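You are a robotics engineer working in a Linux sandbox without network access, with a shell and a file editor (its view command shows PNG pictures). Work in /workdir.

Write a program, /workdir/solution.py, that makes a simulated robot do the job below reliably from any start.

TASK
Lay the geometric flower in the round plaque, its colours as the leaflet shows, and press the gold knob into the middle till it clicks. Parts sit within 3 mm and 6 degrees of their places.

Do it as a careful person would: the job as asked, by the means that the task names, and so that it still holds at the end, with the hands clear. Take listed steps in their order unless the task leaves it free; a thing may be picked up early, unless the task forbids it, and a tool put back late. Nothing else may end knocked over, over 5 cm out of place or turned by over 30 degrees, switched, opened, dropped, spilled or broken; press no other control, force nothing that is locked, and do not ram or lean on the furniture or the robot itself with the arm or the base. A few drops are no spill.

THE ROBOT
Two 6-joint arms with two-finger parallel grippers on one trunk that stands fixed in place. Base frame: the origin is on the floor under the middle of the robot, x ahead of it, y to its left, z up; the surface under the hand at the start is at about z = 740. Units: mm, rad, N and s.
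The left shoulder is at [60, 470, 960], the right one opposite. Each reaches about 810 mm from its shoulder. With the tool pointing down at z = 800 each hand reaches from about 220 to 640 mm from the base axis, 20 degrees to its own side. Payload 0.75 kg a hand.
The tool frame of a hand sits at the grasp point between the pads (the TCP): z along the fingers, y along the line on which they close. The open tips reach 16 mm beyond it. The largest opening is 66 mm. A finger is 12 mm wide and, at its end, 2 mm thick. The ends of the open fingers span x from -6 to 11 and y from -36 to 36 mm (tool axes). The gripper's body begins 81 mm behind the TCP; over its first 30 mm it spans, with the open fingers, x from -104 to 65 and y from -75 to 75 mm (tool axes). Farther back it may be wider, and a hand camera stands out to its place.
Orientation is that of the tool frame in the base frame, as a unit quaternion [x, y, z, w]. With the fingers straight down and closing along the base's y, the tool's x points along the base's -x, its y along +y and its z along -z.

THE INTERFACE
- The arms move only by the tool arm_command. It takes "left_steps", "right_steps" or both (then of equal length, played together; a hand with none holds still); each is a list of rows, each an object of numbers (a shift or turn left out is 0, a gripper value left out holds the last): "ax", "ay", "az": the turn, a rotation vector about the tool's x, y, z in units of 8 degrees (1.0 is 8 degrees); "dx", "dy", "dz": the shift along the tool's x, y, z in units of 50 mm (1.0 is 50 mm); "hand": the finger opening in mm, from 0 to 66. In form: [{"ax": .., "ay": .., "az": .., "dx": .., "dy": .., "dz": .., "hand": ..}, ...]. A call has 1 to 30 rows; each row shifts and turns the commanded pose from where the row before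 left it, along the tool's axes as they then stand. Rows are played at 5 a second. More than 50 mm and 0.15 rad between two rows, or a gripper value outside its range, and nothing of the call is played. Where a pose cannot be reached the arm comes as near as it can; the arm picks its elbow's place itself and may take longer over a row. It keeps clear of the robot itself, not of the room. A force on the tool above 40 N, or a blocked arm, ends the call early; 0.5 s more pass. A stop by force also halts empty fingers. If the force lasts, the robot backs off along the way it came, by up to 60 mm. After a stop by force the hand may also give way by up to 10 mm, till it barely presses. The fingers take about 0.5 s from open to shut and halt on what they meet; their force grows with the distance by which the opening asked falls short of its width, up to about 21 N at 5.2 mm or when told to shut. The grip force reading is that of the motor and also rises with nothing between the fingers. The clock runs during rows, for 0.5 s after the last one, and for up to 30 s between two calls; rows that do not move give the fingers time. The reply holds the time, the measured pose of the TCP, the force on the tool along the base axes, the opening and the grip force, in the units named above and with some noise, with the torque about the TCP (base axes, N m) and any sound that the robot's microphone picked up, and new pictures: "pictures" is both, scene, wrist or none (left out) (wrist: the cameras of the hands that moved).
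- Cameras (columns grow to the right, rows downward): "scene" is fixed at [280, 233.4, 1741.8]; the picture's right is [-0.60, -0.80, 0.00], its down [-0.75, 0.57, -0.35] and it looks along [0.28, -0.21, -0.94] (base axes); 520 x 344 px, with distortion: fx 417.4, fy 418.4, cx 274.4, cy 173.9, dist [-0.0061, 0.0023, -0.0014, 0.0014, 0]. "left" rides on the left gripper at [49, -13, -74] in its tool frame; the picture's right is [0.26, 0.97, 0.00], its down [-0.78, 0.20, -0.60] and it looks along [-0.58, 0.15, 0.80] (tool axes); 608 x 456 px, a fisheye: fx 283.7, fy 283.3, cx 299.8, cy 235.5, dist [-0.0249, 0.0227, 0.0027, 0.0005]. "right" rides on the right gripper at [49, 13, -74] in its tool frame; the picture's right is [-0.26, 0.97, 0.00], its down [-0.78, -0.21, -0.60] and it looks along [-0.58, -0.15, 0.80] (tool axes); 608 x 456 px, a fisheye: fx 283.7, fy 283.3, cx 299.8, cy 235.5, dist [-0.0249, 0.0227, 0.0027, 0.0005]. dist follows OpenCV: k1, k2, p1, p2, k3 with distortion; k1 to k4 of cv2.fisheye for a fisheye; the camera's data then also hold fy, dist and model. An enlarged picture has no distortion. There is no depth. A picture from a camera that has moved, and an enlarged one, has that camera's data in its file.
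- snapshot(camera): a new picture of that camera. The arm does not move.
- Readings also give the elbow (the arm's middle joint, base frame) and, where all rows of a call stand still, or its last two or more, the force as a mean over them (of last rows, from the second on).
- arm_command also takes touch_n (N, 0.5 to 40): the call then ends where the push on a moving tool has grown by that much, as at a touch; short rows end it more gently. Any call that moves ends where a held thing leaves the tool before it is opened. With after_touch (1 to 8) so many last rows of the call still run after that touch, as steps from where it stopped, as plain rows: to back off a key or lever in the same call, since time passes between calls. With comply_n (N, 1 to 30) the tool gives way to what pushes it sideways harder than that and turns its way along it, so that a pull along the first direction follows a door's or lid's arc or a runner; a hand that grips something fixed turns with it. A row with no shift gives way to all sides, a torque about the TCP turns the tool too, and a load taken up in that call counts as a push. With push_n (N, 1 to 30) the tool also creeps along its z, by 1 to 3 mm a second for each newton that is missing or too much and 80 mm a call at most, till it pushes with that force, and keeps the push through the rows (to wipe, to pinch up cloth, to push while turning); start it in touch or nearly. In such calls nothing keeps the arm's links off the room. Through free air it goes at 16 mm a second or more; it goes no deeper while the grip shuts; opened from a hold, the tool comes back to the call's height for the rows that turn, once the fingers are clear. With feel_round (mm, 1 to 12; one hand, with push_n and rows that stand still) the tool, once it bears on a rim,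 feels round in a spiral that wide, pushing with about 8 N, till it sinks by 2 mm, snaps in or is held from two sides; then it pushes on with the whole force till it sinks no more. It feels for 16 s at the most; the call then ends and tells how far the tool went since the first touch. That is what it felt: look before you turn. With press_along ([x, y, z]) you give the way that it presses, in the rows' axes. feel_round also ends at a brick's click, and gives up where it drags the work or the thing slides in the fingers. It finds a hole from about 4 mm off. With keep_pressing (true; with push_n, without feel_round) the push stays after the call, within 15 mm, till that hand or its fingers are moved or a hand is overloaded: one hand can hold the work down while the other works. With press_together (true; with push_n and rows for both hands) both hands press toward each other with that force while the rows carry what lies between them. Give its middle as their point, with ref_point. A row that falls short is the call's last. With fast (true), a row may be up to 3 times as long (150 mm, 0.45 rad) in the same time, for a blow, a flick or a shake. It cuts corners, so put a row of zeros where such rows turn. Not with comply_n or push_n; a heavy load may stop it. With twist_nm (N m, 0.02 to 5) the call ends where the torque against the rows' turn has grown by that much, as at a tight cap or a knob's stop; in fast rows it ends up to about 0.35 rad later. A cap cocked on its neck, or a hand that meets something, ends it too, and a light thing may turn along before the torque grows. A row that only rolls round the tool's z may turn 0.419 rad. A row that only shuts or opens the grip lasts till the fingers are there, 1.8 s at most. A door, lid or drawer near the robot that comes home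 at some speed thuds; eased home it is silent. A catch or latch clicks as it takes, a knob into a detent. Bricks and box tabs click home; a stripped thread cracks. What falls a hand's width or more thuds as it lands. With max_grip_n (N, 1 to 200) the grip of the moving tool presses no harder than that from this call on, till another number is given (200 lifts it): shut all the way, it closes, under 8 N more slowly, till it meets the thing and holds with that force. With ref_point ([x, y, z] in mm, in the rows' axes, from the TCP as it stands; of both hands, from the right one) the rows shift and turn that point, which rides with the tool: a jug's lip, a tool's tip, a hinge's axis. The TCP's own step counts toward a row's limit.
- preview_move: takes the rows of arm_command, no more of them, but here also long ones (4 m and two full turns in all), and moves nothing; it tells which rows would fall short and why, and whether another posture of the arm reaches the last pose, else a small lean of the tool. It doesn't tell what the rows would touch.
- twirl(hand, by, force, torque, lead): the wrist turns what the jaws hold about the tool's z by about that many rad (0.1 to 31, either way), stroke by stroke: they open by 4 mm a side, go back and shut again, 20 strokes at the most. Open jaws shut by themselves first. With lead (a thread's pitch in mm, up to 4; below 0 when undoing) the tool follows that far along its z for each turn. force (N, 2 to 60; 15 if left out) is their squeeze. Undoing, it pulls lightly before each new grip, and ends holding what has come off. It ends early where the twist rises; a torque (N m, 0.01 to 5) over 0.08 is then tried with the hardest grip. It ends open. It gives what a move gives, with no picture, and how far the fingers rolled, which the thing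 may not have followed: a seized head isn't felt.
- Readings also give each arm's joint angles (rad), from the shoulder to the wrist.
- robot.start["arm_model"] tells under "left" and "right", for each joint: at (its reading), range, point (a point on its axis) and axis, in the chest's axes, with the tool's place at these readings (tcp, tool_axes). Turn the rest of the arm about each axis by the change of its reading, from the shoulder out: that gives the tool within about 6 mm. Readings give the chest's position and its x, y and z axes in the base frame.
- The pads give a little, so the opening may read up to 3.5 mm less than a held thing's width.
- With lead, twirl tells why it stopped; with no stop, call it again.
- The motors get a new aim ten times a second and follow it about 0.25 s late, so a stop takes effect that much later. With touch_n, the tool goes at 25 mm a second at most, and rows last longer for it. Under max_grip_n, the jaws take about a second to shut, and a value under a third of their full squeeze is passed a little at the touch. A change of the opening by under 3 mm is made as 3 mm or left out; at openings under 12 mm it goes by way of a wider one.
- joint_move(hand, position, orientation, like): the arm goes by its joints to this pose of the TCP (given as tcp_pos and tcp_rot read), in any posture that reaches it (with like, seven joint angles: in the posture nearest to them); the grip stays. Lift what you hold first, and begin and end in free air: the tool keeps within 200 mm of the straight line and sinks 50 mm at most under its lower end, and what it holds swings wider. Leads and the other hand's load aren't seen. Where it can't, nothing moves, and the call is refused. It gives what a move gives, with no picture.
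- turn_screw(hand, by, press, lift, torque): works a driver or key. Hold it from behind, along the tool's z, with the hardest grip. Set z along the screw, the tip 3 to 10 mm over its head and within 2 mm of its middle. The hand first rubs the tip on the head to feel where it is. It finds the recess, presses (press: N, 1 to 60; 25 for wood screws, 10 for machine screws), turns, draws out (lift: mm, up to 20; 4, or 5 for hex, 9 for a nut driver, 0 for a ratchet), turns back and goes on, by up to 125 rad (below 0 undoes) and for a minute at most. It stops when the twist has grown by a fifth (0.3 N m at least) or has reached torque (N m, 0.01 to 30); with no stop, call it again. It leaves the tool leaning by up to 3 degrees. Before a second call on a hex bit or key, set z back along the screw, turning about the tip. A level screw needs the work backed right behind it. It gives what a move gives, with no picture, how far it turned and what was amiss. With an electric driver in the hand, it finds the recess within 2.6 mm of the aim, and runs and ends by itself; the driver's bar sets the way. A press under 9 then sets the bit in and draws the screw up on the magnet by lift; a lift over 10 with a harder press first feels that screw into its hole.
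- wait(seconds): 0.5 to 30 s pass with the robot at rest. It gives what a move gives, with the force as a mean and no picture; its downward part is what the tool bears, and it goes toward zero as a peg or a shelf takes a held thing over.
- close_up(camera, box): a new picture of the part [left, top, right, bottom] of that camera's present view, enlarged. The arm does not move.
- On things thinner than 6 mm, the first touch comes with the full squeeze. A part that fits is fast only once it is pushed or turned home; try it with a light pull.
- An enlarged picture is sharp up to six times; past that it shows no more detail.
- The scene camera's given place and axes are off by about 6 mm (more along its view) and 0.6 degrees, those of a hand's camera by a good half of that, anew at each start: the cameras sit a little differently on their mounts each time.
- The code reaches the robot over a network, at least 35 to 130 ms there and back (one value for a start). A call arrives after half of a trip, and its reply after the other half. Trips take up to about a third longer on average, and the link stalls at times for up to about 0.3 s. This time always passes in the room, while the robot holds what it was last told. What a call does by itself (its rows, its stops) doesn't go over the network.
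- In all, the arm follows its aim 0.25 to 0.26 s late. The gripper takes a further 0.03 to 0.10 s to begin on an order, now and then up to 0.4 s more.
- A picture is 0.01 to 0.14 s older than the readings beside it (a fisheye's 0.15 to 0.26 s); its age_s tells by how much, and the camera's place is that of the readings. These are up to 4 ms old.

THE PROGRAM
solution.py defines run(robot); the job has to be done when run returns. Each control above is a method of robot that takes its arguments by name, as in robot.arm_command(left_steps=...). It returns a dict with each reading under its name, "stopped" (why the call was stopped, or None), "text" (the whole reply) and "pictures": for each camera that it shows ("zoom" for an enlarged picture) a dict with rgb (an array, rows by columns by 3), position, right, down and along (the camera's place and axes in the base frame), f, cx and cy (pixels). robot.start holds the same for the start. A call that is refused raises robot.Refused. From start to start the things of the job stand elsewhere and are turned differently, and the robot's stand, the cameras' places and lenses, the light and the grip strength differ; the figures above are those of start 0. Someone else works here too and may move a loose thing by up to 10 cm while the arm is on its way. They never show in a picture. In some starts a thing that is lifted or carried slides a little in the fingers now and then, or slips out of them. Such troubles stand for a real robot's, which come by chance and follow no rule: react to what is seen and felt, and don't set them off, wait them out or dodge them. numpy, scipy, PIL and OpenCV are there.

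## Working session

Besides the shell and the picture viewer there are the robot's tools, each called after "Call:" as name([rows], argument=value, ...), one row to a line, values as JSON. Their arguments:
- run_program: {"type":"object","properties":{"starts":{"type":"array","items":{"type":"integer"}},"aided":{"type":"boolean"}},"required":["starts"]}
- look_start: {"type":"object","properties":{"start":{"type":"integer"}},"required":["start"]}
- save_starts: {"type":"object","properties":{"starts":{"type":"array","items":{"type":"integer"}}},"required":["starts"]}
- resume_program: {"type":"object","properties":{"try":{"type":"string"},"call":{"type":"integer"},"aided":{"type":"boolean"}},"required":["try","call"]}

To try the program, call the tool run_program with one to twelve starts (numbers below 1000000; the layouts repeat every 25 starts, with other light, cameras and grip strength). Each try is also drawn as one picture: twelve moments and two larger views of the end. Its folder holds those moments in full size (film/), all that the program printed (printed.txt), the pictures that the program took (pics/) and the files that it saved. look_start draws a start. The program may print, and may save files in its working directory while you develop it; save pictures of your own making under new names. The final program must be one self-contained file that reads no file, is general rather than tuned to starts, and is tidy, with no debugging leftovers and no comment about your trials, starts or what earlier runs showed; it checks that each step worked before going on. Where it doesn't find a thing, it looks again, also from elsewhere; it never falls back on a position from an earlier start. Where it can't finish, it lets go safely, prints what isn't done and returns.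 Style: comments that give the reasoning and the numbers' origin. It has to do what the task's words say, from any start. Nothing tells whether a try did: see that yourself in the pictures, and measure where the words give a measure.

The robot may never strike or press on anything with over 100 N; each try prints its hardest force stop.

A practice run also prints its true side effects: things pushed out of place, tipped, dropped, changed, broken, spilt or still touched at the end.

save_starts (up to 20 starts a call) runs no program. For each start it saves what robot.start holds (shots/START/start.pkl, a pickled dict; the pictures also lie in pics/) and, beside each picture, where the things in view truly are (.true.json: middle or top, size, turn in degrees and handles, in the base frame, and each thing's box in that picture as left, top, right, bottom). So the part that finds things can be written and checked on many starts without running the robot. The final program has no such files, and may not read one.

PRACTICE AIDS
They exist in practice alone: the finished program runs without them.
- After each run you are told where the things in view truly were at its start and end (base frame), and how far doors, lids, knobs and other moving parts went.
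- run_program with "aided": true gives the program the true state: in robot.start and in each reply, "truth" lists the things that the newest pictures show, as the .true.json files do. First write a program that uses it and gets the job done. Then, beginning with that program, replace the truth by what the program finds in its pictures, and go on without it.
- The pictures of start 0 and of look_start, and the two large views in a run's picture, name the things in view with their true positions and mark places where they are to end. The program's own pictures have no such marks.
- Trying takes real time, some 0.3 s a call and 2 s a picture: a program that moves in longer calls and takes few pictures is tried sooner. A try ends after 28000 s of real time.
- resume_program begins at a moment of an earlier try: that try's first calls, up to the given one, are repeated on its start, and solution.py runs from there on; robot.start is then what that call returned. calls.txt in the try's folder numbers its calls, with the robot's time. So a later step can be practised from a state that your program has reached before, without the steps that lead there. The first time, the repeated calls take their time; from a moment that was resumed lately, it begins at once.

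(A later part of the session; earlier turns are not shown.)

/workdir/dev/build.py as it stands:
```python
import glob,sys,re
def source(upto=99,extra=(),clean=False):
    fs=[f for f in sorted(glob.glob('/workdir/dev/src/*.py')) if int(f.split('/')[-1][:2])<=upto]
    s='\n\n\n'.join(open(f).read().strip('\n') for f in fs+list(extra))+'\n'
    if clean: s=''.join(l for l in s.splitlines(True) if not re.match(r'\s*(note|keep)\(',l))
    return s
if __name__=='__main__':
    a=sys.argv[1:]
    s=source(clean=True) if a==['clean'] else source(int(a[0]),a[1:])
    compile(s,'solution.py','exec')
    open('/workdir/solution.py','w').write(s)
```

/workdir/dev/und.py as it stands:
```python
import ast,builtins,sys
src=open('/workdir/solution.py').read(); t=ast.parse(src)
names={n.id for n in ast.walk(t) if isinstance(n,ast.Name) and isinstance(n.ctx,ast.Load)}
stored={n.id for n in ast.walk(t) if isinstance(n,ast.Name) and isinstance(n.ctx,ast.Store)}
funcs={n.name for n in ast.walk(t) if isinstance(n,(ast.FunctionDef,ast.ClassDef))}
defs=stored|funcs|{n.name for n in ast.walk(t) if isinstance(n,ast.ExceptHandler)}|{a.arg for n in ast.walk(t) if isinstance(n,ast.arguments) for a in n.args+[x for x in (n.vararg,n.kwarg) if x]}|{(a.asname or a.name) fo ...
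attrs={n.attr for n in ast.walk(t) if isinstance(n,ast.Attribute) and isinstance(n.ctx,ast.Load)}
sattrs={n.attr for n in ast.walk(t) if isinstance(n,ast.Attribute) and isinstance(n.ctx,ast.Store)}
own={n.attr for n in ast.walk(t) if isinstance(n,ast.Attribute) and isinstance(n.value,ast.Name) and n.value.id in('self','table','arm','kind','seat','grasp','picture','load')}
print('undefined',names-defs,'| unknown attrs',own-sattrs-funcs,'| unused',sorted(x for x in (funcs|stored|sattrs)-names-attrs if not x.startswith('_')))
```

```bash
cd /workdir/dev; python3 build.py clean; awk 'length>120' ../solution.py | wc -l; python3 und.py; grep -n "note(\|keep(" ../solution.py; wc ../solution.py; sed -n 1,420p ../solution.py
```

```text
0
undefined set() | unknown attrs {'RING', 'DOME', 'BALL'} | unused ['run']
 2069 13561 99199 ../solution.py
"""Lay the geometric flower in the round plaque as the leaflet shows, and press the gold knob home.

The plan:
1. Fold the arms away; find the plaque, the parts and the leaflet's colours with the fixed camera.
2. Calibrate each arm on the plaque. The readings are off by millimetres and degrees, and a pocket leaves 0.5 mm.
3. Draw the plaque to where the arms reach all of its pockets from above.
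4. Lay each part: find it again from close by, take it, measure it in the fingers and the plaque under it,
   slip it into its pocket point first, let go, and look whether it lies there.
5. Press the knob till its click is heard, and push the plaque back to where it was.
After any trouble the hands are freed and the whole table is looked over again.

Units are mm, rad and N; poses are in the base frame unless another one is named.
"""
import functools
import itertools
import math
import re

import cv2
import numpy as np
from scipy.optimize import least_squares
from scipy.spatial.transform import Rotation

# ---------------------------------------------------------------- Geometry and pictures

EX, EY, EZ = np.eye(3)


def unit(v):
    return v / np.linalg.norm(v, axis=-1, keepdims=True)


def apart(a, b):
    """Distance as seen from above."""
    return np.linalg.norm(a[:2] - b[:2])


def turn(vector):
    """Rotation matrix of a rotation vector."""
    return cv2.Rodrigues(np.array(vector, float))[0]


def turn_vector(matrix):
    return Rotation.from_matrix(matrix).as_rotvec()


def swing(start, end):
    """The shortest rotation from one unit vector to another."""
    axis = np.cross(start, end)
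    return turn(axis * math.atan2(np.linalg.norm(axis), start @ end) / (np.linalg.norm(axis) + 1e-12))


def wrap(angle, period=2 * math.pi):
    return (angle + period / 2) % period - period / 2


def heading(v):
    return math.atan2(v[1], v[0])


def level(angle):
    """Horizontal unit vector with this heading."""
    return np.array([math.cos(angle), math.sin(angle), 0.0])


class Pose:
    """A rigid transform: a @ b chains two, a(points) moves points."""

    def __init__(self, R=np.eye(3), p=(0, 0, 0)):
        self.R, self.p = np.array(R, float), np.array(p, float)

    @staticmethod
    def flat(x, y, z, yaw=0.0):
        return Pose(turn(EZ * yaw), (x, y, z))

    def __matmul__(self, other):
        return Pose(self.R @ other.R, self.R @ other.p + self.p)

    def __call__(self, points):
        return np.asarray(points, float) @ self.R.T + self.p

    def inv(self):
        return Pose(self.R.T, -self.R.T @ self.p)

    def shifted(self, by):
        return Pose(self.R, self.p + by)

    @property
    def yaw(self):
        return heading(self.R[:, 0])

    @property
    def tilt(self):
        return math.acos(np.clip(self.R[2, 2], -1, 1))


class Picture:
    """A picture with its lens model; pose maps camera axes (right, down, along) to the base.

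    white is the colour in which this camera shows white. A hand's picture also has the tool's pose, read and true.
    """

    def __init__(self, data, white=None):
        self.rgb, self.white, self.read, self.tool = data["rgb"], white, None, None
        u, _, vt = np.linalg.svd(np.array([data["right"], data["down"], data["along"]], float).T)
        self.pose = Pose(u @ vt, data["position"])
        self.focal = np.array([data["f"], data.get("fy", data["f"])], float)
        self.middle = np.array([data["cx"], data["cy"]], float)
        self.fisheye = data.get("model") == "fisheye"
        self.dist = np.array(data.get("dist", np.zeros(5)), float)

    def pixels(self, points):
        """Pixels of points given in the camera's frame, by OpenCV's two lens models."""
        xy, z, k = points[..., :2], points[..., 2:], self.dist
        if self.fisheye:
            r = np.linalg.norm(xy, axis=-1, keepdims=True) + 1e-9
            t = np.arctan2(r, z)
            s = t * t
            xy = xy / r * t * (1 + s * (k[0] + s * (k[1] + s * (k[2] + s * k[3]))))
        else:
            xy = xy / np.maximum(z, 1e-3)
            if k.any():
                s = (xy * xy).sum(-1, keepdims=True)
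                skew = np.array([k[3], k[2]])
                xy = xy * (1 + s * (k[0] + s * (k[1] + s * k[4])) + 2 * (xy @ skew)[..., None]) + s * skew
        return xy * self.focal + self.middle

    def sample(self, image, points):
        """Values of the image where a 2-d array of camera-frame points appears; 0 outside."""
        uv = np.clip(self.pixels(points), -9, 9999).astype(np.float32)
        return cv2.remap(image, uv[..., 0], uv[..., 1], cv2.INTER_LINEAR)


class TopView:
    """A picture redrawn, with pitch mm to a pixel, on the xy plane of a frame that is given in the camera's frame."""

    def __init__(self, picture, frame, xs, ys, pitch):
        self.corner, self.pitch = np.array([xs[0], ys[0]], float), pitch
        x, y = np.meshgrid(np.arange(xs[0], xs[1], pitch), np.arange(ys[0], ys[1], pitch))
        self.xy = np.stack([x, y], -1)
        self.rgb = picture.sample(picture.rgb, frame(np.stack([x, y, 0 * x], -1))).astype(np.float32)

    def place(self, column, row):
        return self.corner + self.pitch * np.array([column, row])


# ---------------------------------------------------------------- The plaque

def mirrored(half):
    """Anticlockwise outline from its upper half, which starts and ends on the x axis."""
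    half = np.array(half, float)
    return np.vstack([half, half[-2:0:-1] * [1, -1]])


def regular(radius, corners, phase=0.0):
    a = phase + np.arange(corners) * 2 * math.pi / corners
    return radius * np.c_[np.cos(a), np.sin(a)]


def edge_normals(outline):
    along = unit(np.roll(outline, -1, 0) - outline)
    return np.c_[along[:, 1], -along[:, 0]]


def grown(outline, by):
    """The outline with each edge moved outward."""
    n = edge_normals(outline)
    before = np.roll(n, 1, 0)
    return outline + by * (n + before) / (1 + (n * before).sum(1, keepdims=True))


def lifted(xy, z=0.0):
    return np.c_[xy, np.full(len(xy), z)]


def along_edge(a, b, pitch, margin):
    """Points on a line, kept off its ends, where corners blur the edge."""
    length = np.linalg.norm(b - a)
    count = max(1, int((length - 2 * margin) / pitch) + 1)
    s = np.linspace(margin, length - margin, count) if count > 1 else np.array([length / 2])
    return a + s[:, None] * (b - a) / length


# The table's height is the task's. All other sizes are the kit's own, measured in enlarged pictures.
# The plaque's frame is in the middle of its top, with x through a slim pocket.
TABLE_Z = 740.0
PLAQUE_RADIUS, PLAQUE_HEIGHT, POCKET_DEPTH = 124.0, 22.0, 6.0
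PLAQUE_Z = TABLE_Z + PLAQUE_HEIGHT
SLIM_POCKET = mirrored([(28.64, 0), (19.18, 8.45), (8.02, 13.01), (-8.02, 13.01), (-19.18, 8.45), (-28.64, 0)])
WIDE_POCKET = mirrored([(20.45, 0), (15.31, 11.26), (7.1, 18.44), (-7.1, 18.44), (-36.83, 0)])
KNOB_HOLE = regular(14.89, 12, math.pi / 12)
SLIM_RING, WIDE_RING = 51.52, 95.2
SIXTH = math.pi / 3
# Outline and place of six slim pockets, of six wide ones between and beyond them, and of the knob's hole.
POCKETS = ([(SLIM_POCKET, Pose.flat(*level(k * SIXTH) * SLIM_RING, k * SIXTH)) for k in range(6)]
           + [(WIDE_POCKET, Pose.flat(*level((k + .5) * SIXTH) * WIDE_RING, (k + .5) * SIXTH)) for k in range(6)]
           + [(KNOB_HOLE, Pose())])


def peak_offsets(response, steps):
    """Place, height and index of each row's highest peak; the place is refined by a parabola."""
    rows = np.arange(len(response))
    k = np.clip(response.argmax(1), 1, len(steps) - 2)
    a, b, c = (response[rows, k + d] for d in (-1, 0, 1))
    fine = np.clip(0.5 * (a - c) / np.minimum(a - 2 * b + c, -1e-9), -1, 1)
    return steps[k] + fine * (steps[1] - steps[0]), b, k


def solve_pose(picture, pose, points, tangents, seen, weights, slack, prior=None):
    """Gauss-Newton steps that lay model edges on the pixels where they were seen.

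    Misses are reckoned in mm at the thing and count less and less beyond slack. prior(pose) gives
    further rows (jacobian, residual) for a shift and a turn about the pose's origin.
    """
    for _ in range(4):
        x = pose(points)
        uv = picture.pixels(x)
        t = picture.pixels(x + 0.1 * tangents @ pose.R.T) - uv
        n = np.c_[t[:, 1], -t[:, 0]] / (np.linalg.norm(t, axis=1, keepdims=True) + 1e-9)
        g = np.stack([((picture.pixels(x + 0.01 * e) - uv) * n).sum(1) * 100 for e in np.eye(3)], 1)
        scale = np.linalg.norm(g, axis=1) + 1e-9
        miss = ((seen - uv) * n).sum(1) / scale
        jac = np.c_[g, np.cross(x - pose.p, g)] / scale[:, None]
        w = weights / (1 + (miss / slack) ** 2) ** 2
        h = jac.T @ (jac * w[:, None]) + np.diag([1e-3] * 3 + [1.0] * 3)
        b = jac.T @ (w * miss)
        if prior:
            pj, pr = prior(pose)
            h, b = h + pj.T @ pj, b + pj.T @ pr
        step = np.linalg.solve(h, b)
        pose = Pose(turn(step[3:]) @ pose.R, pose.p + step[:3])
    return pose, miss


def plaque_edges():
    """Sample points with tangents: pocket rims (dark to white), then the middles of the mosaic's grout lines."""
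    rims, lines = [], []
    for outline, place in POCKETS:
        corners = place(lifted(outline))
        for a, b in zip(corners, np.roll(corners, -1, 0)):
            rims += [(p, unit(b - a)) for p in along_edge(a, b, 3.5, 1.8)]
    # The grout runs in 24 rays and three rings; these are the stretches that keep clear of pockets and crossings.
    for k in range(24):
        ray = level(k * SIXTH / 4)
        spans = {0: [(84, 96), (103, 117)], 2: [(26, 52)]}.get(k % 4, [(62, 75), (82, 96), (103, 117)])
        for start, end in spans:
            lines += [(p, ray) for p in along_edge(ray * start, ray * end, 4, 0)]
    for k in range(6):
        for radius, degrees in ((78.5, (7, 10, 13)), (99.45, (3, 6, 9, 12)), (55.1, (20, 24))):
            for a in k * SIXTH + np.radians(np.r_[degrees, -np.array(degrees)]):
                lines.append((radius * level(a), level(a + math.pi / 2)))
    both = np.array(rims + lines)
    return both[:, 0], both[:, 1], np.arange(len(both)) >= len(rims)


PLAQUE_POINTS, PLAQUE_TANGENTS, IS_GROUT = plaque_edges()


def fit_plaque(picture, pose, reaches):
    """Pose of the plaque's top in the camera's frame, and the number of edge points that agree.

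    Each round looks for the edges within a shorter reach. White grout is bright in all three channels
    and every tile is dark in one, so the darkest channel shows the lines best.
    """
    white = picture.rgb.min(2).astype(np.float32)
    normals = np.cross(PLAQUE_TANGENTS, EZ)
    pitch, pad = 0.15, 10

    def at(k):
        return profile[:, pad + k:profile.shape[1] - pad + k]

    for reach in reaches:
        steps = pitch * np.arange(-int(reach / pitch) - pad, int(reach / pitch) + pad + 1)
        profile = picture.sample(white, pose(PLAQUE_POINTS[:, None] + normals[:, None] * steps[:, None]))
        profile = cv2.GaussianBlur(profile, (13, 1), 1.7)
        # A line is under 2 mm wide: bright within 3 steps of its middle, and equally dark 9 steps to each side.
        ridge = at(0) + (at(3) + at(-3)) / 2 - at(9) - at(-9) - abs(at(9) - at(-9)) / 2
        response = np.where(IS_GROUT[:, None], ridge / 2, at(2) - at(-2))
        offset, strength, k = peak_offsets(response, steps[pad:-pad])
        crest = profile[np.arange(len(k)), k + pad + np.where(IS_GROUT, 0, 6)]
        bright = np.percentile(crest, 90) + 1
        good = (strength > 0.05 * bright) & (crest > 0.55 * bright)
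        if good.sum() < 30:
            return pose, 0
        seen = picture.pixels(pose(PLAQUE_POINTS + normals * offset[:, None]))
        weights = good * np.where(IS_GROUT, 0.4, 1.0)  # the grout wavers, the rims are exact
        pose, miss = solve_pose(picture, pose, PLAQUE_POINTS, PLAQUE_TANGENTS, seen, weights, 0.1 + 0.4 * reach)
    pixel = np.linalg.norm(pose.p) / picture.focal[0]
    return pose, int((good & (abs(miss) < max(0.25, 0.4 * pixel))).sum())


def tile_features(rgb):
    """Blue-yellow, green and brightness, in logarithms, so that the light's strength drops out with the mean."""
    r, g, b = np.moveaxis(np.log(rgb + 8), -1, 0)
    return np.stack([np.clip(b - r, -0.6, 0.4), 2 * np.clip(g - (r + b) / 2, -0.1, 0.25), 0.6 * (r + g + b) / 3], -1)


def mosaic(yaw, pitch, filled):
    """The mosaic from above, in its tiles' mean colours; filled pockets and their surroundings are left out."""
    half = int(PLAQUE_RADIUS / pitch)
    x, y = np.meshgrid(*[np.arange(-half, half + 1) * pitch] * 2)
    r, beside = np.hypot(x, y), abs(wrap(np.arctan2(y, x) - yaw, SIXTH)) > SIXTH / 4
    green, blue, olive, pocket = (100, 116, 100), (90, 105, 113), (112, 107, 66), (78, 72, 66)
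    rgb = np.zeros(x.shape + (3,), np.uint8)
    rgb[:] = blue
    rgb[(r < 55) | ((r > 99) & beside)] = green
    rgb[(r > 78) & (r < 99)] = olive
    inside = (r < PLAQUE_RADIUS - 5).astype(np.uint8)
    for k, (outline, place) in enumerate(POCKETS):
        image, colour, margin = (inside, 0, 3) if k in filled else (rgb, pocket, 0)
        corners = (Pose.flat(0, 0, 0, yaw) @ place)(lifted(grown(outline, margin)))[:, :2] / pitch + half
        cv2.fillConvexPoly(image, np.round(corners * 16).astype(np.int32), colour, cv2.LINE_AA, 4)
    features = tile_features(cv2.GaussianBlur(rgb.astype(np.float32), (0, 0), 0.8))
    return ((features - features[inside > 0].mean(0)) * inside[..., None]).astype(np.float32)


def search_plaque(picture, z, xs, ys, about, filled, pitch=2.5):
    """Best match of the drawn mosaic, with its middle in these ranges and its yaw within 30 degrees of about."""
    margin = np.array([-1, 1]) * (PLAQUE_RADIUS + pitch)
    view = TopView(picture, picture.pose.inv() @ Pose.flat(0, 0, z), xs + margin, ys + margin, pitch)
    # The dark arms and what lies outside the picture count neither for nor against a place.
    lit = (view.rgb.max(2) > 0.45 * np.percentile(view.rgb.max(2), 90)).astype(np.float32)[..., None]
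    features = tile_features(view.rgb)
    total, weight = (cv2.GaussianBlur(image, (0, 0), 25 / pitch) for image in (features * lit, lit))
    features = (np.clip(features - total / (weight[..., None] + 1e-3), -0.3, 0.3) * lit).astype(np.float32)
    matches = []
    for yaw in about + np.arange(-7, 8) * SIXTH / 15:
        drawn = mosaic(yaw, pitch, filled)
        _, score, _, corner = cv2.minMaxLoc(cv2.matchTemplate(features, drawn, cv2.TM_CCORR))
        matches.append((score, *view.place(*np.add(corner, len(drawn) // 2)), z, yaw))
    return Pose.flat(*max(matches)[1:])


# Of the model's 785 edge points, up to 100 agree with the mosaic by chance. Past the fingers and a held part,
# a hand's camera shows some 150 of them.
AGREE_LEAST, AGREE_PLENTY = 115, 220


def nearest_turn(plaque, yaw):
    """The same plaque pose, turned by sixths so that its yaw is nearest to this one."""
    return plaque @ Pose.flat(0, 0, 0, SIXTH * round(wrap(yaw - plaque.yaw) / SIXTH))


def flattened(plaque):
    return Pose.flat(*plaque.p[:2], PLAQUE_Z, plaque.yaw)


def see_plaque(picture, expected, spans, filled=()):
    """The plaque's pose as this picture has it, or None. It is sought within each span in turn; 0 means no search."""
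    best, most = None, AGREE_LEAST
    for span in spans:
        guess, reaches = expected, (3, 2, 1.2, 0.8, 0.6)
        if span:
            xs, ys = (expected.p[k] + np.array([-span, span]) for k in (0, 1))
            guess = search_plaque(picture, expected.p[2], xs, ys, expected.yaw, filled)
            reaches = (5, 4, 4, 2.5, 1.5, 0.8, 0.6)
        pose, agree = fit_plaque(picture, picture.pose.inv() @ guess, reaches)
        found = picture.pose @ pose
        # Before its calibration, a hand's camera may be off by over 10 degrees and by centimetres.
        if agree >= most and found.tilt < 0.25 and abs(found.p[2] - expected.p[2]) < 35:
            best, most = nearest_turn(found, expected.yaw), agree
            if not span or agree >= AGREE_PLENTY:
                break
    return best


def grout_white(picture, plaque):
    """What white looks like to this camera: the lightest 6 % of the mosaic are its grout."""
    rgb = TopView(picture, picture.pose.inv() @ plaque, (-85, 85), (-85, 85), 0.7).rgb.reshape(-1, 3)
    return rgb[rgb.min(1) >= np.percentile(rgb.min(1), 94)].mean(0)


# ---------------------------------------------------------------- The parts

PART_HEIGHT, BEVEL = 16.6, 0.25
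FREE = 1e3  # the spread of something that is not known


class Kind:
    """A sort of part: an upright prism with its origin in the middle of its bottom, between its flats.

    It looks the same after a turn by 2 pi / turns. sunk is what shows of it above its pocket.
    """

    def __init__(self, name, colour, outline, turns, height=PART_HEIGHT):
        self.name, self.colour, self.outline, self.turns, self.height = name, colour, outline, turns, height
        self.top = lifted(grown(outline, -BEVEL), height)
        self.round = turns > 2
        self.width = np.ptp(outline[:, 1])
        self.normals = edge_normals(outline)
        if height == PART_HEIGHT:
            self.sunk = type(self)(name, colour, outline, turns, height - POCKET_DEPTH)

    def silhouette(self, eye):
        """Corners of its outline as seen from a point, both in its own frame."""
        facing = ((eye[:2] - self.outline) * self.normals).sum(1) > 0
        corners = []
        for k, (bottom, top) in enumerate(zip(lifted(self.outline), self.top)):
            corners.append(bottom if facing[k - 1] else top)
            if facing[k] != facing[k - 1]:
                corners.append(bottom if facing[k] else top)
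        return np.array(corners)

    def edges(self, eye):
        """Points on the edges that show from there, and their directions."""
        corners = self.silhouette(eye)
        sides = zip(corners, np.roll(corners, -1, 0))
        return np.array([(p, unit(b - a)) for a, b in sides for p in along_edge(a, b, 1.5, 1.0)]).transpose(1, 0, 2)


class Knob(Kind):
    """A cylinder with a dome, which is the cap of a ball."""

    DOME, BALL = 4.4, 23.7
    RING = lifted(regular(1.0, 48))

    def edges(self, eye):
        """Its wall mirrors what is around it and hardly shows. The dome's rim shows all round, and tells the tilt."""
        centre = EZ * (self.height + self.DOME - self.BALL)
        ahead, up = self.RING @ eye, eye[2] - centre[2]
```

```bash
sed -n 420,860p /workdir/solution.py
```

```text
        ahead, up = self.RING @ eye, eye[2] - centre[2]
        # Seen from low down, the dome hides its far rim.
        horizon = np.arctan2(ahead, up) + np.arccos(np.minimum(1, self.BALL / np.hypot(ahead, up)))
        slope = np.minimum(horizon, math.asin((self.width / 2 - BEVEL) / self.BALL))[:, None]
        rim = centre + self.BALL * (self.RING * np.sin(slope) + EZ * np.cos(slope))
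        foot = self.RING[(ahead > (self.width + np.linalg.norm(eye[:2])) / 2) & (self.height == PART_HEIGHT)]
        return (np.vstack([rim, self.width / 2 * foot]),
                np.vstack([unit(np.roll(rim, -1, 0) - np.roll(rim, 1, 0)), np.cross(EZ, foot)]))


# A petal is half a millimetre smaller all round than its pocket.
SLIM, WIDE = grown(SLIM_POCKET, -0.5), grown(WIDE_POCKET, -0.5)
YELLOW = Kind("yellow petal", "yellow", SLIM, 2)
TEAL = Kind("teal petal", "teal", SLIM, 2)
BLUE = Kind("blue petal", "blue", WIDE, 1)
GREEN = Kind("green petal", "green", WIDE, 1)
KNOB = Knob("gold knob", "yellow", regular(14.05, 32, math.pi / 32), 32)
PETALS = (YELLOW, TEAL, BLUE, GREEN)
KINDS = PETALS + (KNOB,)
SAME_PLACE = SLIM[:, 1].max() * 2 - 1  # two parts cannot lie nearer to each other than a slim petal is wide


def colour_margin(rgb, white, colour):
    """How far each pixel lies inside a part's range of colour (below 0: outside).

    Ratios of channels don't change with shade. The bounds run between the parts and the nearest
    other things: wood and olive tiles for yellow, the grey-blue table, the pale green tiles.
    """
    r, g, b = np.moveaxis(np.log(rgb / white + 0.04), -1, 0)
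    red, blue = r - g, b - g
    bounds = {"yellow": (-blue - 0.75, 3 * red),
              "glint": (-blue - 0.5, 3 * (red - 0.12)),
              "teal": (-red - 0.38, 2 * (0.22 - blue), 3 * (blue + 0.17)),
              "blue": (-red - 0.3, 1.5 * (blue - 0.25)),
              "green": (2 * (-red - 0.06), 2 * (-blue - 0.12), -g - 0.3)}[colour]
    return np.minimum.reduce(bounds).astype(np.float32)


def colour_contrast(rgb, colour):
    """A measure that drops where one passes from such a part to anything around it."""
    weights = {"yellow": (1, 0, -1), "teal": (-1, 1, 0), "blue": (-1, 0, 1), "green": (-1.9, 1.6, -0.2)}[colour]
    return np.log(rgb + 5) @ np.float32(weights)


def colour_mask(view, white, colour):
    rgb = cv2.GaussianBlur(view.rgb, (0, 0), 0.7)
    mask = np.uint8(colour_margin(rgb, white, colour) > 0)
    if colour == "yellow":  # gold is paler where it mirrors a lamp or the table, but redder than the olive tiles
        mask |= colour_margin(rgb, white, "glint") > 0
    return cv2.morphologyEx(cv2.morphologyEx(mask, cv2.MORPH_CLOSE, np.ones((3, 3))), cv2.MORPH_OPEN, np.ones((3, 3)))


def match_part(view, mask, kind, eye):
    """Best place for a part's silhouette on a mask of its colour: score (1 is a full match), pixel, yaw, drawing."""
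    matches = []
    size = int(110 / view.pitch) | 1
    for yaw in np.arange(0, 2 * math.pi / kind.turns, 0.2):
        part = Pose.flat(0, 0, -kind.height / 2, yaw)
        corners = part(kind.silhouette(part.inv()(eye)))
        flat = eye[:2] + (corners[:, :2] - eye[:2]) * eye[2] / (eye[2] - corners[:, 2:])
        drawn = np.zeros((size, size), np.uint8)
        flat -= 0.7 * view.pitch * unit(flat)  # a polygon is drawn with its edge's pixels
        cv2.fillConvexPoly(drawn, np.int32(16 * (flat / view.pitch + size // 2)), 1, 8, 4)
        # Colour just outside counts against a match, or the small knob would fit inside any yellow petal.
        rim = cv2.dilate(drawn, np.ones((7, 7), np.uint8)) - drawn
        weights = (drawn / drawn.sum() - 0.7 * rim / rim.sum()).astype(np.float32)
        _, score, _, place = cv2.minMaxLoc(cv2.matchTemplate(np.pad(mask, size // 2), weights, cv2.TM_CCORR))
        matches.append((score, place, yaw, drawn))
    return max(matches, key=lambda match: match[0])


def spot_parts(picture, colour, xs, ys, support, pitch=1.2):
    """Rough poses of the parts of one colour in an area: a list of (kind, pose, score)."""
    z = support + 9
    view = TopView(picture, picture.pose.inv() @ Pose.flat(0, 0, z), xs, ys, pitch)
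    count, labels, boxes, middles = cv2.connectedComponentsWithStats(colour_mask(view, picture.white, colour))
    found = []
    for k in range(1, count):
        left, top, width, height, _ = boxes[k]
        blob = np.pad(labels[top:top + height, left:left + width] == k, 8).astype(np.float32)
        eye = picture.pose.p - np.r_[view.place(*middles[k]), z]
        # A part covers 600 to 2000 square mm. Those that touch in the picture are taken off their blob one by one.
        while 350 < blob.sum() * pitch ** 2 < 9000:
            matches = [(*match_part(view, blob, kind, eye), kind) for kind in KINDS if kind.colour == colour]
            score, (column, row), yaw, drawn, kind = max(matches, key=lambda match: match[0])
            if score < 0.45:
                break
            x, y = view.place(left - 8 + column, top - 8 + row)
            found.append((kind, Pose.flat(x, y, z - kind.height / 2, yaw), score))
            half = len(drawn) // 2
            cover = np.zeros(np.add(blob.shape, 2 * half), np.uint8)
            cover[row:row + len(drawn), column:column + len(drawn)] = cv2.dilate(drawn, np.ones((5, 5), np.uint8))
            blob *= 1 - cover[half:-half, half:-half]
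    return found


def find_patch(pictures, colour, point, known):
    """The patch of a colour nearest to a point that is none of the known parts: (middle, yaw, width), or None.

    What two pictures from different sides both show in a level plane is a thing's cross-section there.
    """
    plane = Pose.flat(*point)
    views = [TopView(picture, picture.pose.inv() @ plane, (-70, 70), (-70, 70), 1.0) for picture in pictures]
    mask = np.minimum.reduce([colour_mask(view, picture.white, colour) for view, picture in zip(views, pictures)])
    for kind, pose in known:
        outline = plane.inv()(pose(lifted(grown(kind.outline, 3))))[:, :2]
        cv2.fillConvexPoly(mask, np.int32(outline - views[0].corner), 0)
    contours, _ = cv2.findContours(mask, cv2.RETR_EXTERNAL, cv2.CHAIN_APPROX_SIMPLE)
    patches = [cv2.minAreaRect(contour) for contour in contours if cv2.contourArea(contour) > 220]
    if not patches:
        return None
    middle, (length, width), degrees = min(patches, key=lambda patch: np.linalg.norm(views[0].place(*patch[0])))
    return point + np.r_[views[0].place(*middle), 0], math.radians(degrees + 90 * (width > length)), min(length, width)


def near(expected, frame, spreads):
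    """Prior for solve_pose: a pose is near the expected one, within these spreads of shift and turn
    along the axes of a frame. Edge points count as good to 0.3 mm, as their errors go together."""
    jac = 0.3 / np.array(spreads, float)[:, None] * np.kron(np.eye(2), frame.T)

    def rows(pose):
        return jac, jac @ np.r_[expected.p - pose.p, turn_vector(expected.R @ pose.R.T)]
    return rows


def fit_part(picture, kind, pose, reaches, prior):
    """Pose of a part in the camera's frame from its edges, and the share of them that agrees."""
    rgb = picture.rgb.astype(np.float32)
    pixel = np.linalg.norm(pose.p) / picture.focal[0]
    pitch, pad, gap = max(0.1, pixel / 3), 8, 2 if kind.round else 3
    inner, outer = slice(pad - gap, -pad - gap), slice(pad + gap, -pad + gap)
    miss = good = None
    for reach in reaches:
        eye = pose.inv().p
        points, tangents = kind.edges(eye)
        outward = unit(np.cross(tangents, eye - points))
        count = math.ceil(max(reach, 1.5 * pixel) / pitch) + pad
        steps = pitch * np.arange(-count, count + 1)
        # The mean over a millimetre of edge takes out most of the grain.
        strip = sum(picture.sample(rgb, pose((points + shift * tangents)[:, None] + outward[:, None] * steps[:, None]))
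                    for shift in (0, -0.5, 0.5))
        strip = cv2.GaussianBlur(strip / 3, (9, 1), 1.3)
        contrast = colour_contrast(strip, kind.colour)
        drop = contrast[:, inner] - contrast[:, outer]
        # A logarithm moves a blurred edge to its dark side; the plain change of colour does not.
        change = np.linalg.norm(strip[:, inner] - strip[:, outer], axis=2)
        # Just inside the edge the colour has to be the part's, or nearly so: its walls lie in shade.
        own = colour_margin(strip[:, :-2 * pad], picture.white, kind.colour) + 0.3 + 0.05 * kind.round
        response = np.maximum(drop, 0) * change ** (1 if reach < 3 else 0.3) * np.clip(own / 0.3, 0, 1) ** 2
        if kind.round and reach < 3:
            response, drop = change, np.ones_like(drop)  # the near rim has gold on both sides
        offset, _, k = peak_offsets(response, steps[pad:-pad])
        rows = np.arange(len(k))
        in_picture = strip[rows, k + 2 * pad - 1].sum(1) > 0
        good = in_picture & (k == response.argmax(1))
        good &= (own[rows, k] > 0) & (drop[rows, k] > 0.17) & (change[rows, k] > 3)
        if good.sum() < 12:
            return pose, 0.0
        seen = picture.pixels(pose(points + outward * offset[:, None]))
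        slack = 0.15 + 0.5 * max(reach, pixel)
        pose, miss = solve_pose(picture, pose, points, tangents, seen, good * 1.0, slack, prior)
    return pose, float((good & (abs(miss) < max(0.3, 0.7 * pixel))).mean())


def fit_plainly(picture, kind, pose, likely, possible, margin=0.07):
    """Fit under the likely prior, unless the wider one agrees better by a margin.

    A silhouette tells a petal's tilt only to about 3 degrees, so a known tilt is better kept.
    """
    fits = [fit_part(picture, kind, pose, (3, 2.5, 1.5, 1, 0.7, 0.5), prior) for prior in (likely, possible)]
    return fits[fits[1][1] > fits[0][1] + margin]


def search_knob(picture, kind, start, leans, pitch=0.35):
    """Try these leans of the knob at several distances and all shifts within 8 mm; the best poses come first."""
    middle = start(EZ * kind.height)
    facing = Pose(swing(EZ, unit(middle)), middle)
    view = TopView(picture, facing, (-45, 45), (-45, 45), pitch)
    soft = cv2.GaussianBlur(view.rgb, (0, 0), 1.2)
    down, right = np.gradient(np.sqrt(soft + 4), axis=(0, 1))  # the root makes the grain the same in light and shade
    xx, xy, yy = ((a * b).sum(2).ravel() for a, b in ((right, right), (right, down), (down, down)))
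    gold = cv2.blur(np.clip(colour_margin(soft, picture.white, kind.colour) / 0.3 + 1, 0, 1), (40, 40)).ravel()
    steps = np.arange(-23, 24)
    shifts = np.stack(np.meshgrid(steps, steps), -1).reshape(-1, 2)

    def pixels(points):
        points = points @ facing.R
        return (points[:, :2] / points[:, 2:] * np.linalg.norm(middle) - view.corner) / pitch

    def under(uv):
        stride = np.array([1, soft.shape[1]])
        return (np.int32(np.round(uv)) @ stride)[:, None] + shifts @ stride

    found = []
    for lean, scale in itertools.product(leans, (0.92, 0.96, 1, 1.04)):
        pose = Pose(turn(lean) @ start.R, scale * middle) @ Pose(p=-EZ * kind.height)
        points, tangents = kind.edges(pose.inv().p)
        uv = pixels(pose(points))
        tx, ty = unit(pixels(pose(points + 0.1 * tangents)) - uv).T[:, :, None]
        a, b, c = (products[under(uv)] for products in (xx, xy, yy))
        across = np.maximum(a * ty * ty - 2 * b * tx * ty + c * tx * tx, 0)
        # A faint edge counts nearly as much as a strong one, so long as it runs the right way.
        edge = np.maximum(np.sqrt(across) - 2 * np.sqrt(np.maximum(a + c - across, 0)), 0)
        scores = (edge / (edge + 0.035)).mean(0) * gold[under(pixels(middle[None]))[0]]
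        found.append((scores.max(), pose.shifted(facing.R[:, :2] @ shifts[scores.argmax()] * pitch * scale)))
    return [pose for _, pose in sorted(found, key=lambda f: -f[0])]


def fit_knob(picture, kind, start, leans, frame, spreads):
    """The best of the likely poses once each is fitted. Seen along its axis, many leans fit: the least is taken."""
    fits = [fit_part(picture, kind, pose, (1.2, 0.9, 0.6, 0.5), near(Pose(pose.R, start.p), frame, spreads))
            for pose in search_knob(picture, kind, start, leans)[:25]]
    return max(fits, key=lambda fit: fit[1] - 0.3 * (start.inv() @ fit[0]).tilt)


def measure_part(picture, kind, rough):
    """A loose part's pose from a rough one, and the share of its edges that agrees.

    A petal is first held level, which keeps the fit on its track, and then let tilt as over a board's edge.
    Half on a 6 mm board, the small knob leans by up to 25 degrees.
    """
    to_camera = picture.pose.inv()
    pose, base = to_camera @ rough, to_camera.R
    if kind.round:
        grid = itertools.product(np.arange(-4, 5) * 0.1, repeat=2)
        leans = [base @ [a, b, 0] for a, b in grid if math.hypot(a, b) < 0.45]
        pose, share = fit_knob(picture, kind, pose, leans, base, (FREE, FREE, 10, 0.2, 0.2, 0.1))
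    else:
        pose, _ = fit_part(picture, kind, pose, (7, 5, 3), near(pose, base, (FREE, FREE, 0.4, 0.01, 0.01, FREE)))
        flat = Pose(base @ turn(EZ * (picture.pose @ pose).yaw), pose.p)
        priors = (near(flat, base, (FREE, FREE, 6, tilt, tilt, FREE)) for tilt in (0.002, 0.2))
        pose, share = fit_plainly(picture, kind, pose, *priors)
    return picture.pose @ pose, share


def measure_held(picture, kind, expected, bumped):
    """A held part's pose in the tool's frame, and the share of its edges that agrees.

    The pads centre it and keep it upright between them; it can still slide and, above all when bumped, pitch.
    """
    tool = picture.pose.inv() @ picture.tool
    start = tool @ expected
    if kind.round:
        leans = [tool.R[:, 1] * 0.07 * k for k in range(-6, 7)]
        pose, share = fit_knob(picture, kind, start, leans, tool.R, (FREE, 1.5, 10, 0.02, 0.2, 0.1))
    else:
        pose, _ = fit_part(picture, kind, start, (6, 4, 3), near(start, tool.R, (FREE, 0.3, 1, 0.002, 0.005, 0.005)))
        priors = (near(start, tool.R, (FREE, 1.5, 6, 0.002, pitch, 0.05)) for pitch in (0.004, 0.1))
        pose, share = fit_plainly(picture, kind, pose, *priors, margin=-0.04 if bumped else 0.07)
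    return tool.inv() @ pose, share


def lies_in(picture, kind, place):
    """Whether the picture shows this kind of part lying level in the pocket with this pose.

    A part in its pocket is within 0.5 mm and 1.5 degrees. The limits leave room for the fit's own error,
    and are still inside the task's 3 mm and 6 degrees.
    """
    to_camera = picture.pose.inv()
    start = to_camera @ place
    # From afar, a blurred edge passes for a change of distance; that is taken out again along the view.
    loose = 0.7 * (np.linalg.norm(start.p) / 150) ** 2
    prior = near(start, to_camera.R, (FREE, FREE, loose, 0.002, 0.002, 0.1 if kind.round else FREE))
    pose, share = fit_part(picture, kind.sunk, start, (4, 3, 2, 1.2, 0.7, 0.5), prior)
    off, view = start.inv() @ pose, start.inv().p
    aside = np.linalg.norm(off.p - view * off.p[2] / view[2])
    return share > (0.35 if kind.round else 0.55) and aside < 2.5 and (kind.round or abs(off.yaw) < 0.06)


# ---------------------------------------------------------------- The arms

class Trouble(Exception):
    """A step did not go as planned."""


# A fit to a picture that shows something quite different can end in a numeric error; that is one more failed look.
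FAULTS = (Trouble, ArithmeticError, LookupError, ValueError, cv2.error)


class Link:
    """The robot's controls, with an ear on every reply."""

    def __init__(self, robot):
        self.robot, self.start, self.clicks = robot, robot.start, 0

    def call(self, control, **arguments):
        try:
            reply = getattr(self.robot, control)(**arguments)
        except self.robot.Refused as refusal:
            raise Trouble(f"the robot refused a call: {refusal}") from refusal
        self.clicks += len(re.findall(r"heard:.*(?:snap|click)", reply["text"]))
        return reply

    def picture(self, camera, box, white):
        if box is None:
            return Picture(self.call("snapshot", camera=camera)["pictures"][camera], white)
        return Picture(self.call("close_up", camera=camera, box=[int(v) for v in box])["pictures"]["zoom"], white)


POINTING_DOWN = np.diag([-1.0, 1.0, -1.0])
FINGERTIP = np.array([0.0, 0.0, 16.0])
# Outer points of the hand in the tool's frame, from its data: the fingers' rails, the camera, the box opposite
# to it, and the wrist.
GRIPPER_BODY = np.array([(x, y * side, z) for side in (-1, 1) for x, y, z in (
    (25, 75, -81), (-25, 75, -81), (65, 25, -74), (-104, 30, -100), (40, 40, -160), (-40, 40, -160))])
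# The robot does not let its hands into this corner before its own stand.
STAND_FRONT, STAND_TOP = 172.0, 875.0
# N mm per rad of each joint. At the tool they make 2.3 N/mm upward, 1 N/mm outward and only 0.3 N/mm sideways.
STIFFNESS = 1e3 * np.array([80, 330, 300, 30, 115, 30])
NO_FORCE = np.zeros(3)


def tool_axes(yaw, fingers=-EZ):
    """Tool orientation with the fingers along a vector and the camera looking toward yaw."""
    return swing(-EZ, fingers) @ turn(EZ * yaw) @ POINTING_DOWN


def tool_yaw(R):
    return heading(-(swing(R[:, 2], -EZ) @ R)[:, 0])


class Arm:
    """One arm, with three poses of its tool: the aim that it was sent, the reading, and the true pose.

    The reading differs from the aim by the joints' sag and friction, which steer makes up for. The true pose
    differs from the reading by errors: six joint offsets and a shift, then the camera's turn and shift on its mount.
    """

    def __init__(self, link, side):
        self.link, self.side = link, side
        start = link.start
        model = start["arm_model"][side]
        points = np.array(model["point"])
        self.shoulder = points[1] + start["chest position"]
        self.sign = np.sign(self.shoulder[1])
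        self.upper, self.fore, self.hand = np.linalg.norm(np.diff([*points[[1, 3, 5]], model["tcp"]], axis=0), axis=1)
        upper_arm = unit(points[3] - points[1])
        self.lowest_elbow = math.asin(upper_arm[2]) - (model["range"][1][1] - model["at"][1])
        self.errors = np.zeros(15)
        self.white = self.load = None
        self.take(start)
        # slack tells, from -1 to 1, where in its band of friction each joint stands.
        self.aim, self.slack, self.sag = self.read, np.zeros(6), np.zeros(6)
        self.mount = self.read.inv() @ Picture(start["pictures"][side]).pose

    def take(self, reply):
        self.read = Pose(Rotation.from_quat(reply[self.side + "_tcp_rot"]).as_matrix(), reply[self.side + "_tcp_pos"])
        self.width = reply[self.side + "_width"]
        self.force = np.array(reply[self.side + "_contact_force"])

    def wrist(self, pose):
        return pose.p - self.hand * pose.R[:, 2]

    def stretch(self, pose):
        return np.linalg.norm(self.wrist(pose) - self.shoulder)

    def bearing(self, point):
        return heading(np.asarray(point)[:2] - self.shoulder[:2])

    def roll(self, pose):
        return wrap(tool_yaw(pose.R) - self.bearing(self.wrist(pose)))

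    def joints(self, pose):
        """A point and the direction of each joint's axis, with the elbow up."""
        wrist = self.wrist(pose)
        span = self.stretch(pose)
        out = (wrist - self.shoulder) / span
        across = unit(np.cross(EZ, out))
        along = min((span ** 2 + self.upper ** 2 - self.fore ** 2) / (2 * span), self.upper - 1)
        elbow = self.shoulder + along * out + math.sqrt(self.upper ** 2 - along ** 2) * np.cross(out, across)
        forearm, fingers = unit(wrist - elbow), pose.R[:, 2]
        return [(self.shoulder, EZ), (self.shoulder, across), (elbow, across),
                (wrist, forearm), (wrist, unit(np.cross(forearm, fingers))), (wrist, fingers)]

    def reaches(self, pose, margin):
        """Whether the joints can bring the tool to this true pose; margin is an angle left to their stops."""
        read = self.reading(pose)
        if self.stretch(read) > self.upper + self.fore - 8 - 200 * margin or abs(self.roll(read)) > 2.9 - 3 * margin:
            return False
        body = read(GRIPPER_BODY)
        if ((body[:, 0] < STAND_FRONT) & (body[:, 2] < STAND_TOP)).any():
            return False
        _, (_, across), (elbow, _), (_, forearm), (_, wrist_axis), (_, fingers) = self.joints(read)
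        bend = math.atan2(np.cross(forearm, fingers) @ across, forearm @ fingers)
        spin = heading(wrist_axis @ read.R[:, [1, 0]])
        # With the fingers in line with the forearm, two of the wrist's joints fall together.
        if not 0.2 + margin < bend < 2.0 or abs(spin) > 3.0 - 3 * margin:
            return False
        return math.asin((elbow[2] - self.shoulder[2]) / self.upper) > self.lowest_elbow + 0.01 + margin

    def reaching(self, point, yaw, margin, least=0.0):
        """A tool pose at this point that leans outward no more than it has to; yaw None looks outward."""
        out = self.bearing(point)
        for lean in np.arange(least, 0.8, 0.035):
            fingers = math.sin(lean) * level(out) - math.cos(lean) * EZ
            pose = Pose(tool_axes(out if yaw is None else yaw, fingers), point)
            if self.reaches(pose, margin):
                return pose
        raise Trouble(f"a place is beyond the {self.side} arm's reach")

    def tips_at(self, point, yaw, margin):
        """The same, with the fingertips at the point."""
        pose = self.reaching(point + EZ * FINGERTIP[2], yaw, margin + 0.01)
        return pose.shifted(point - pose(FINGERTIP))

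    def jacobian(self, read):
        return np.array([np.r_[np.cross(axis, read.p - point), axis] for point, axis in self.joints(read)]).T

    def joint_changes(self, start, end):
        """How far each joint turns from a pose to one nearby."""
        return np.linalg.solve(self.jacobian(start), np.r_[end.p - start.p, turn_vector(end.R @ start.R.T)])

    def bent(self, read, angles):
        """The pose after each joint has turned by a small angle."""
        fix = Pose()
        for (point, axis), angle in zip(self.joints(read), angles):
            R = turn(axis * angle)
            fix = fix @ Pose(R, point - R @ point)
        return fix @ read

    def dead_band(self, read):
        """How far each joint trails its aim by friction; at the shoulder this grows with the arm's leverage."""
        return np.array([0.002, 2.8e-5 * apart(read.p, self.shoulder), 0.005, 0.002, 0.002, 0.002])

    def true(self, read, errors=None):
        errors = self.errors if errors is None else errors
        return self.bent(read, errors[:6]).shifted(errors[6:9])

    def reading(self, pose):
        read = pose
        for _ in range(3):
            read = read @ self.true(read).inv() @ pose
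        return read

    def camera_mount(self, errors):
        return Pose(turn(errors[9:12]) @ self.mount.R, self.mount.p + errors[12:15])

    @property
    def pose(self):
        return self.true(self.read)
```

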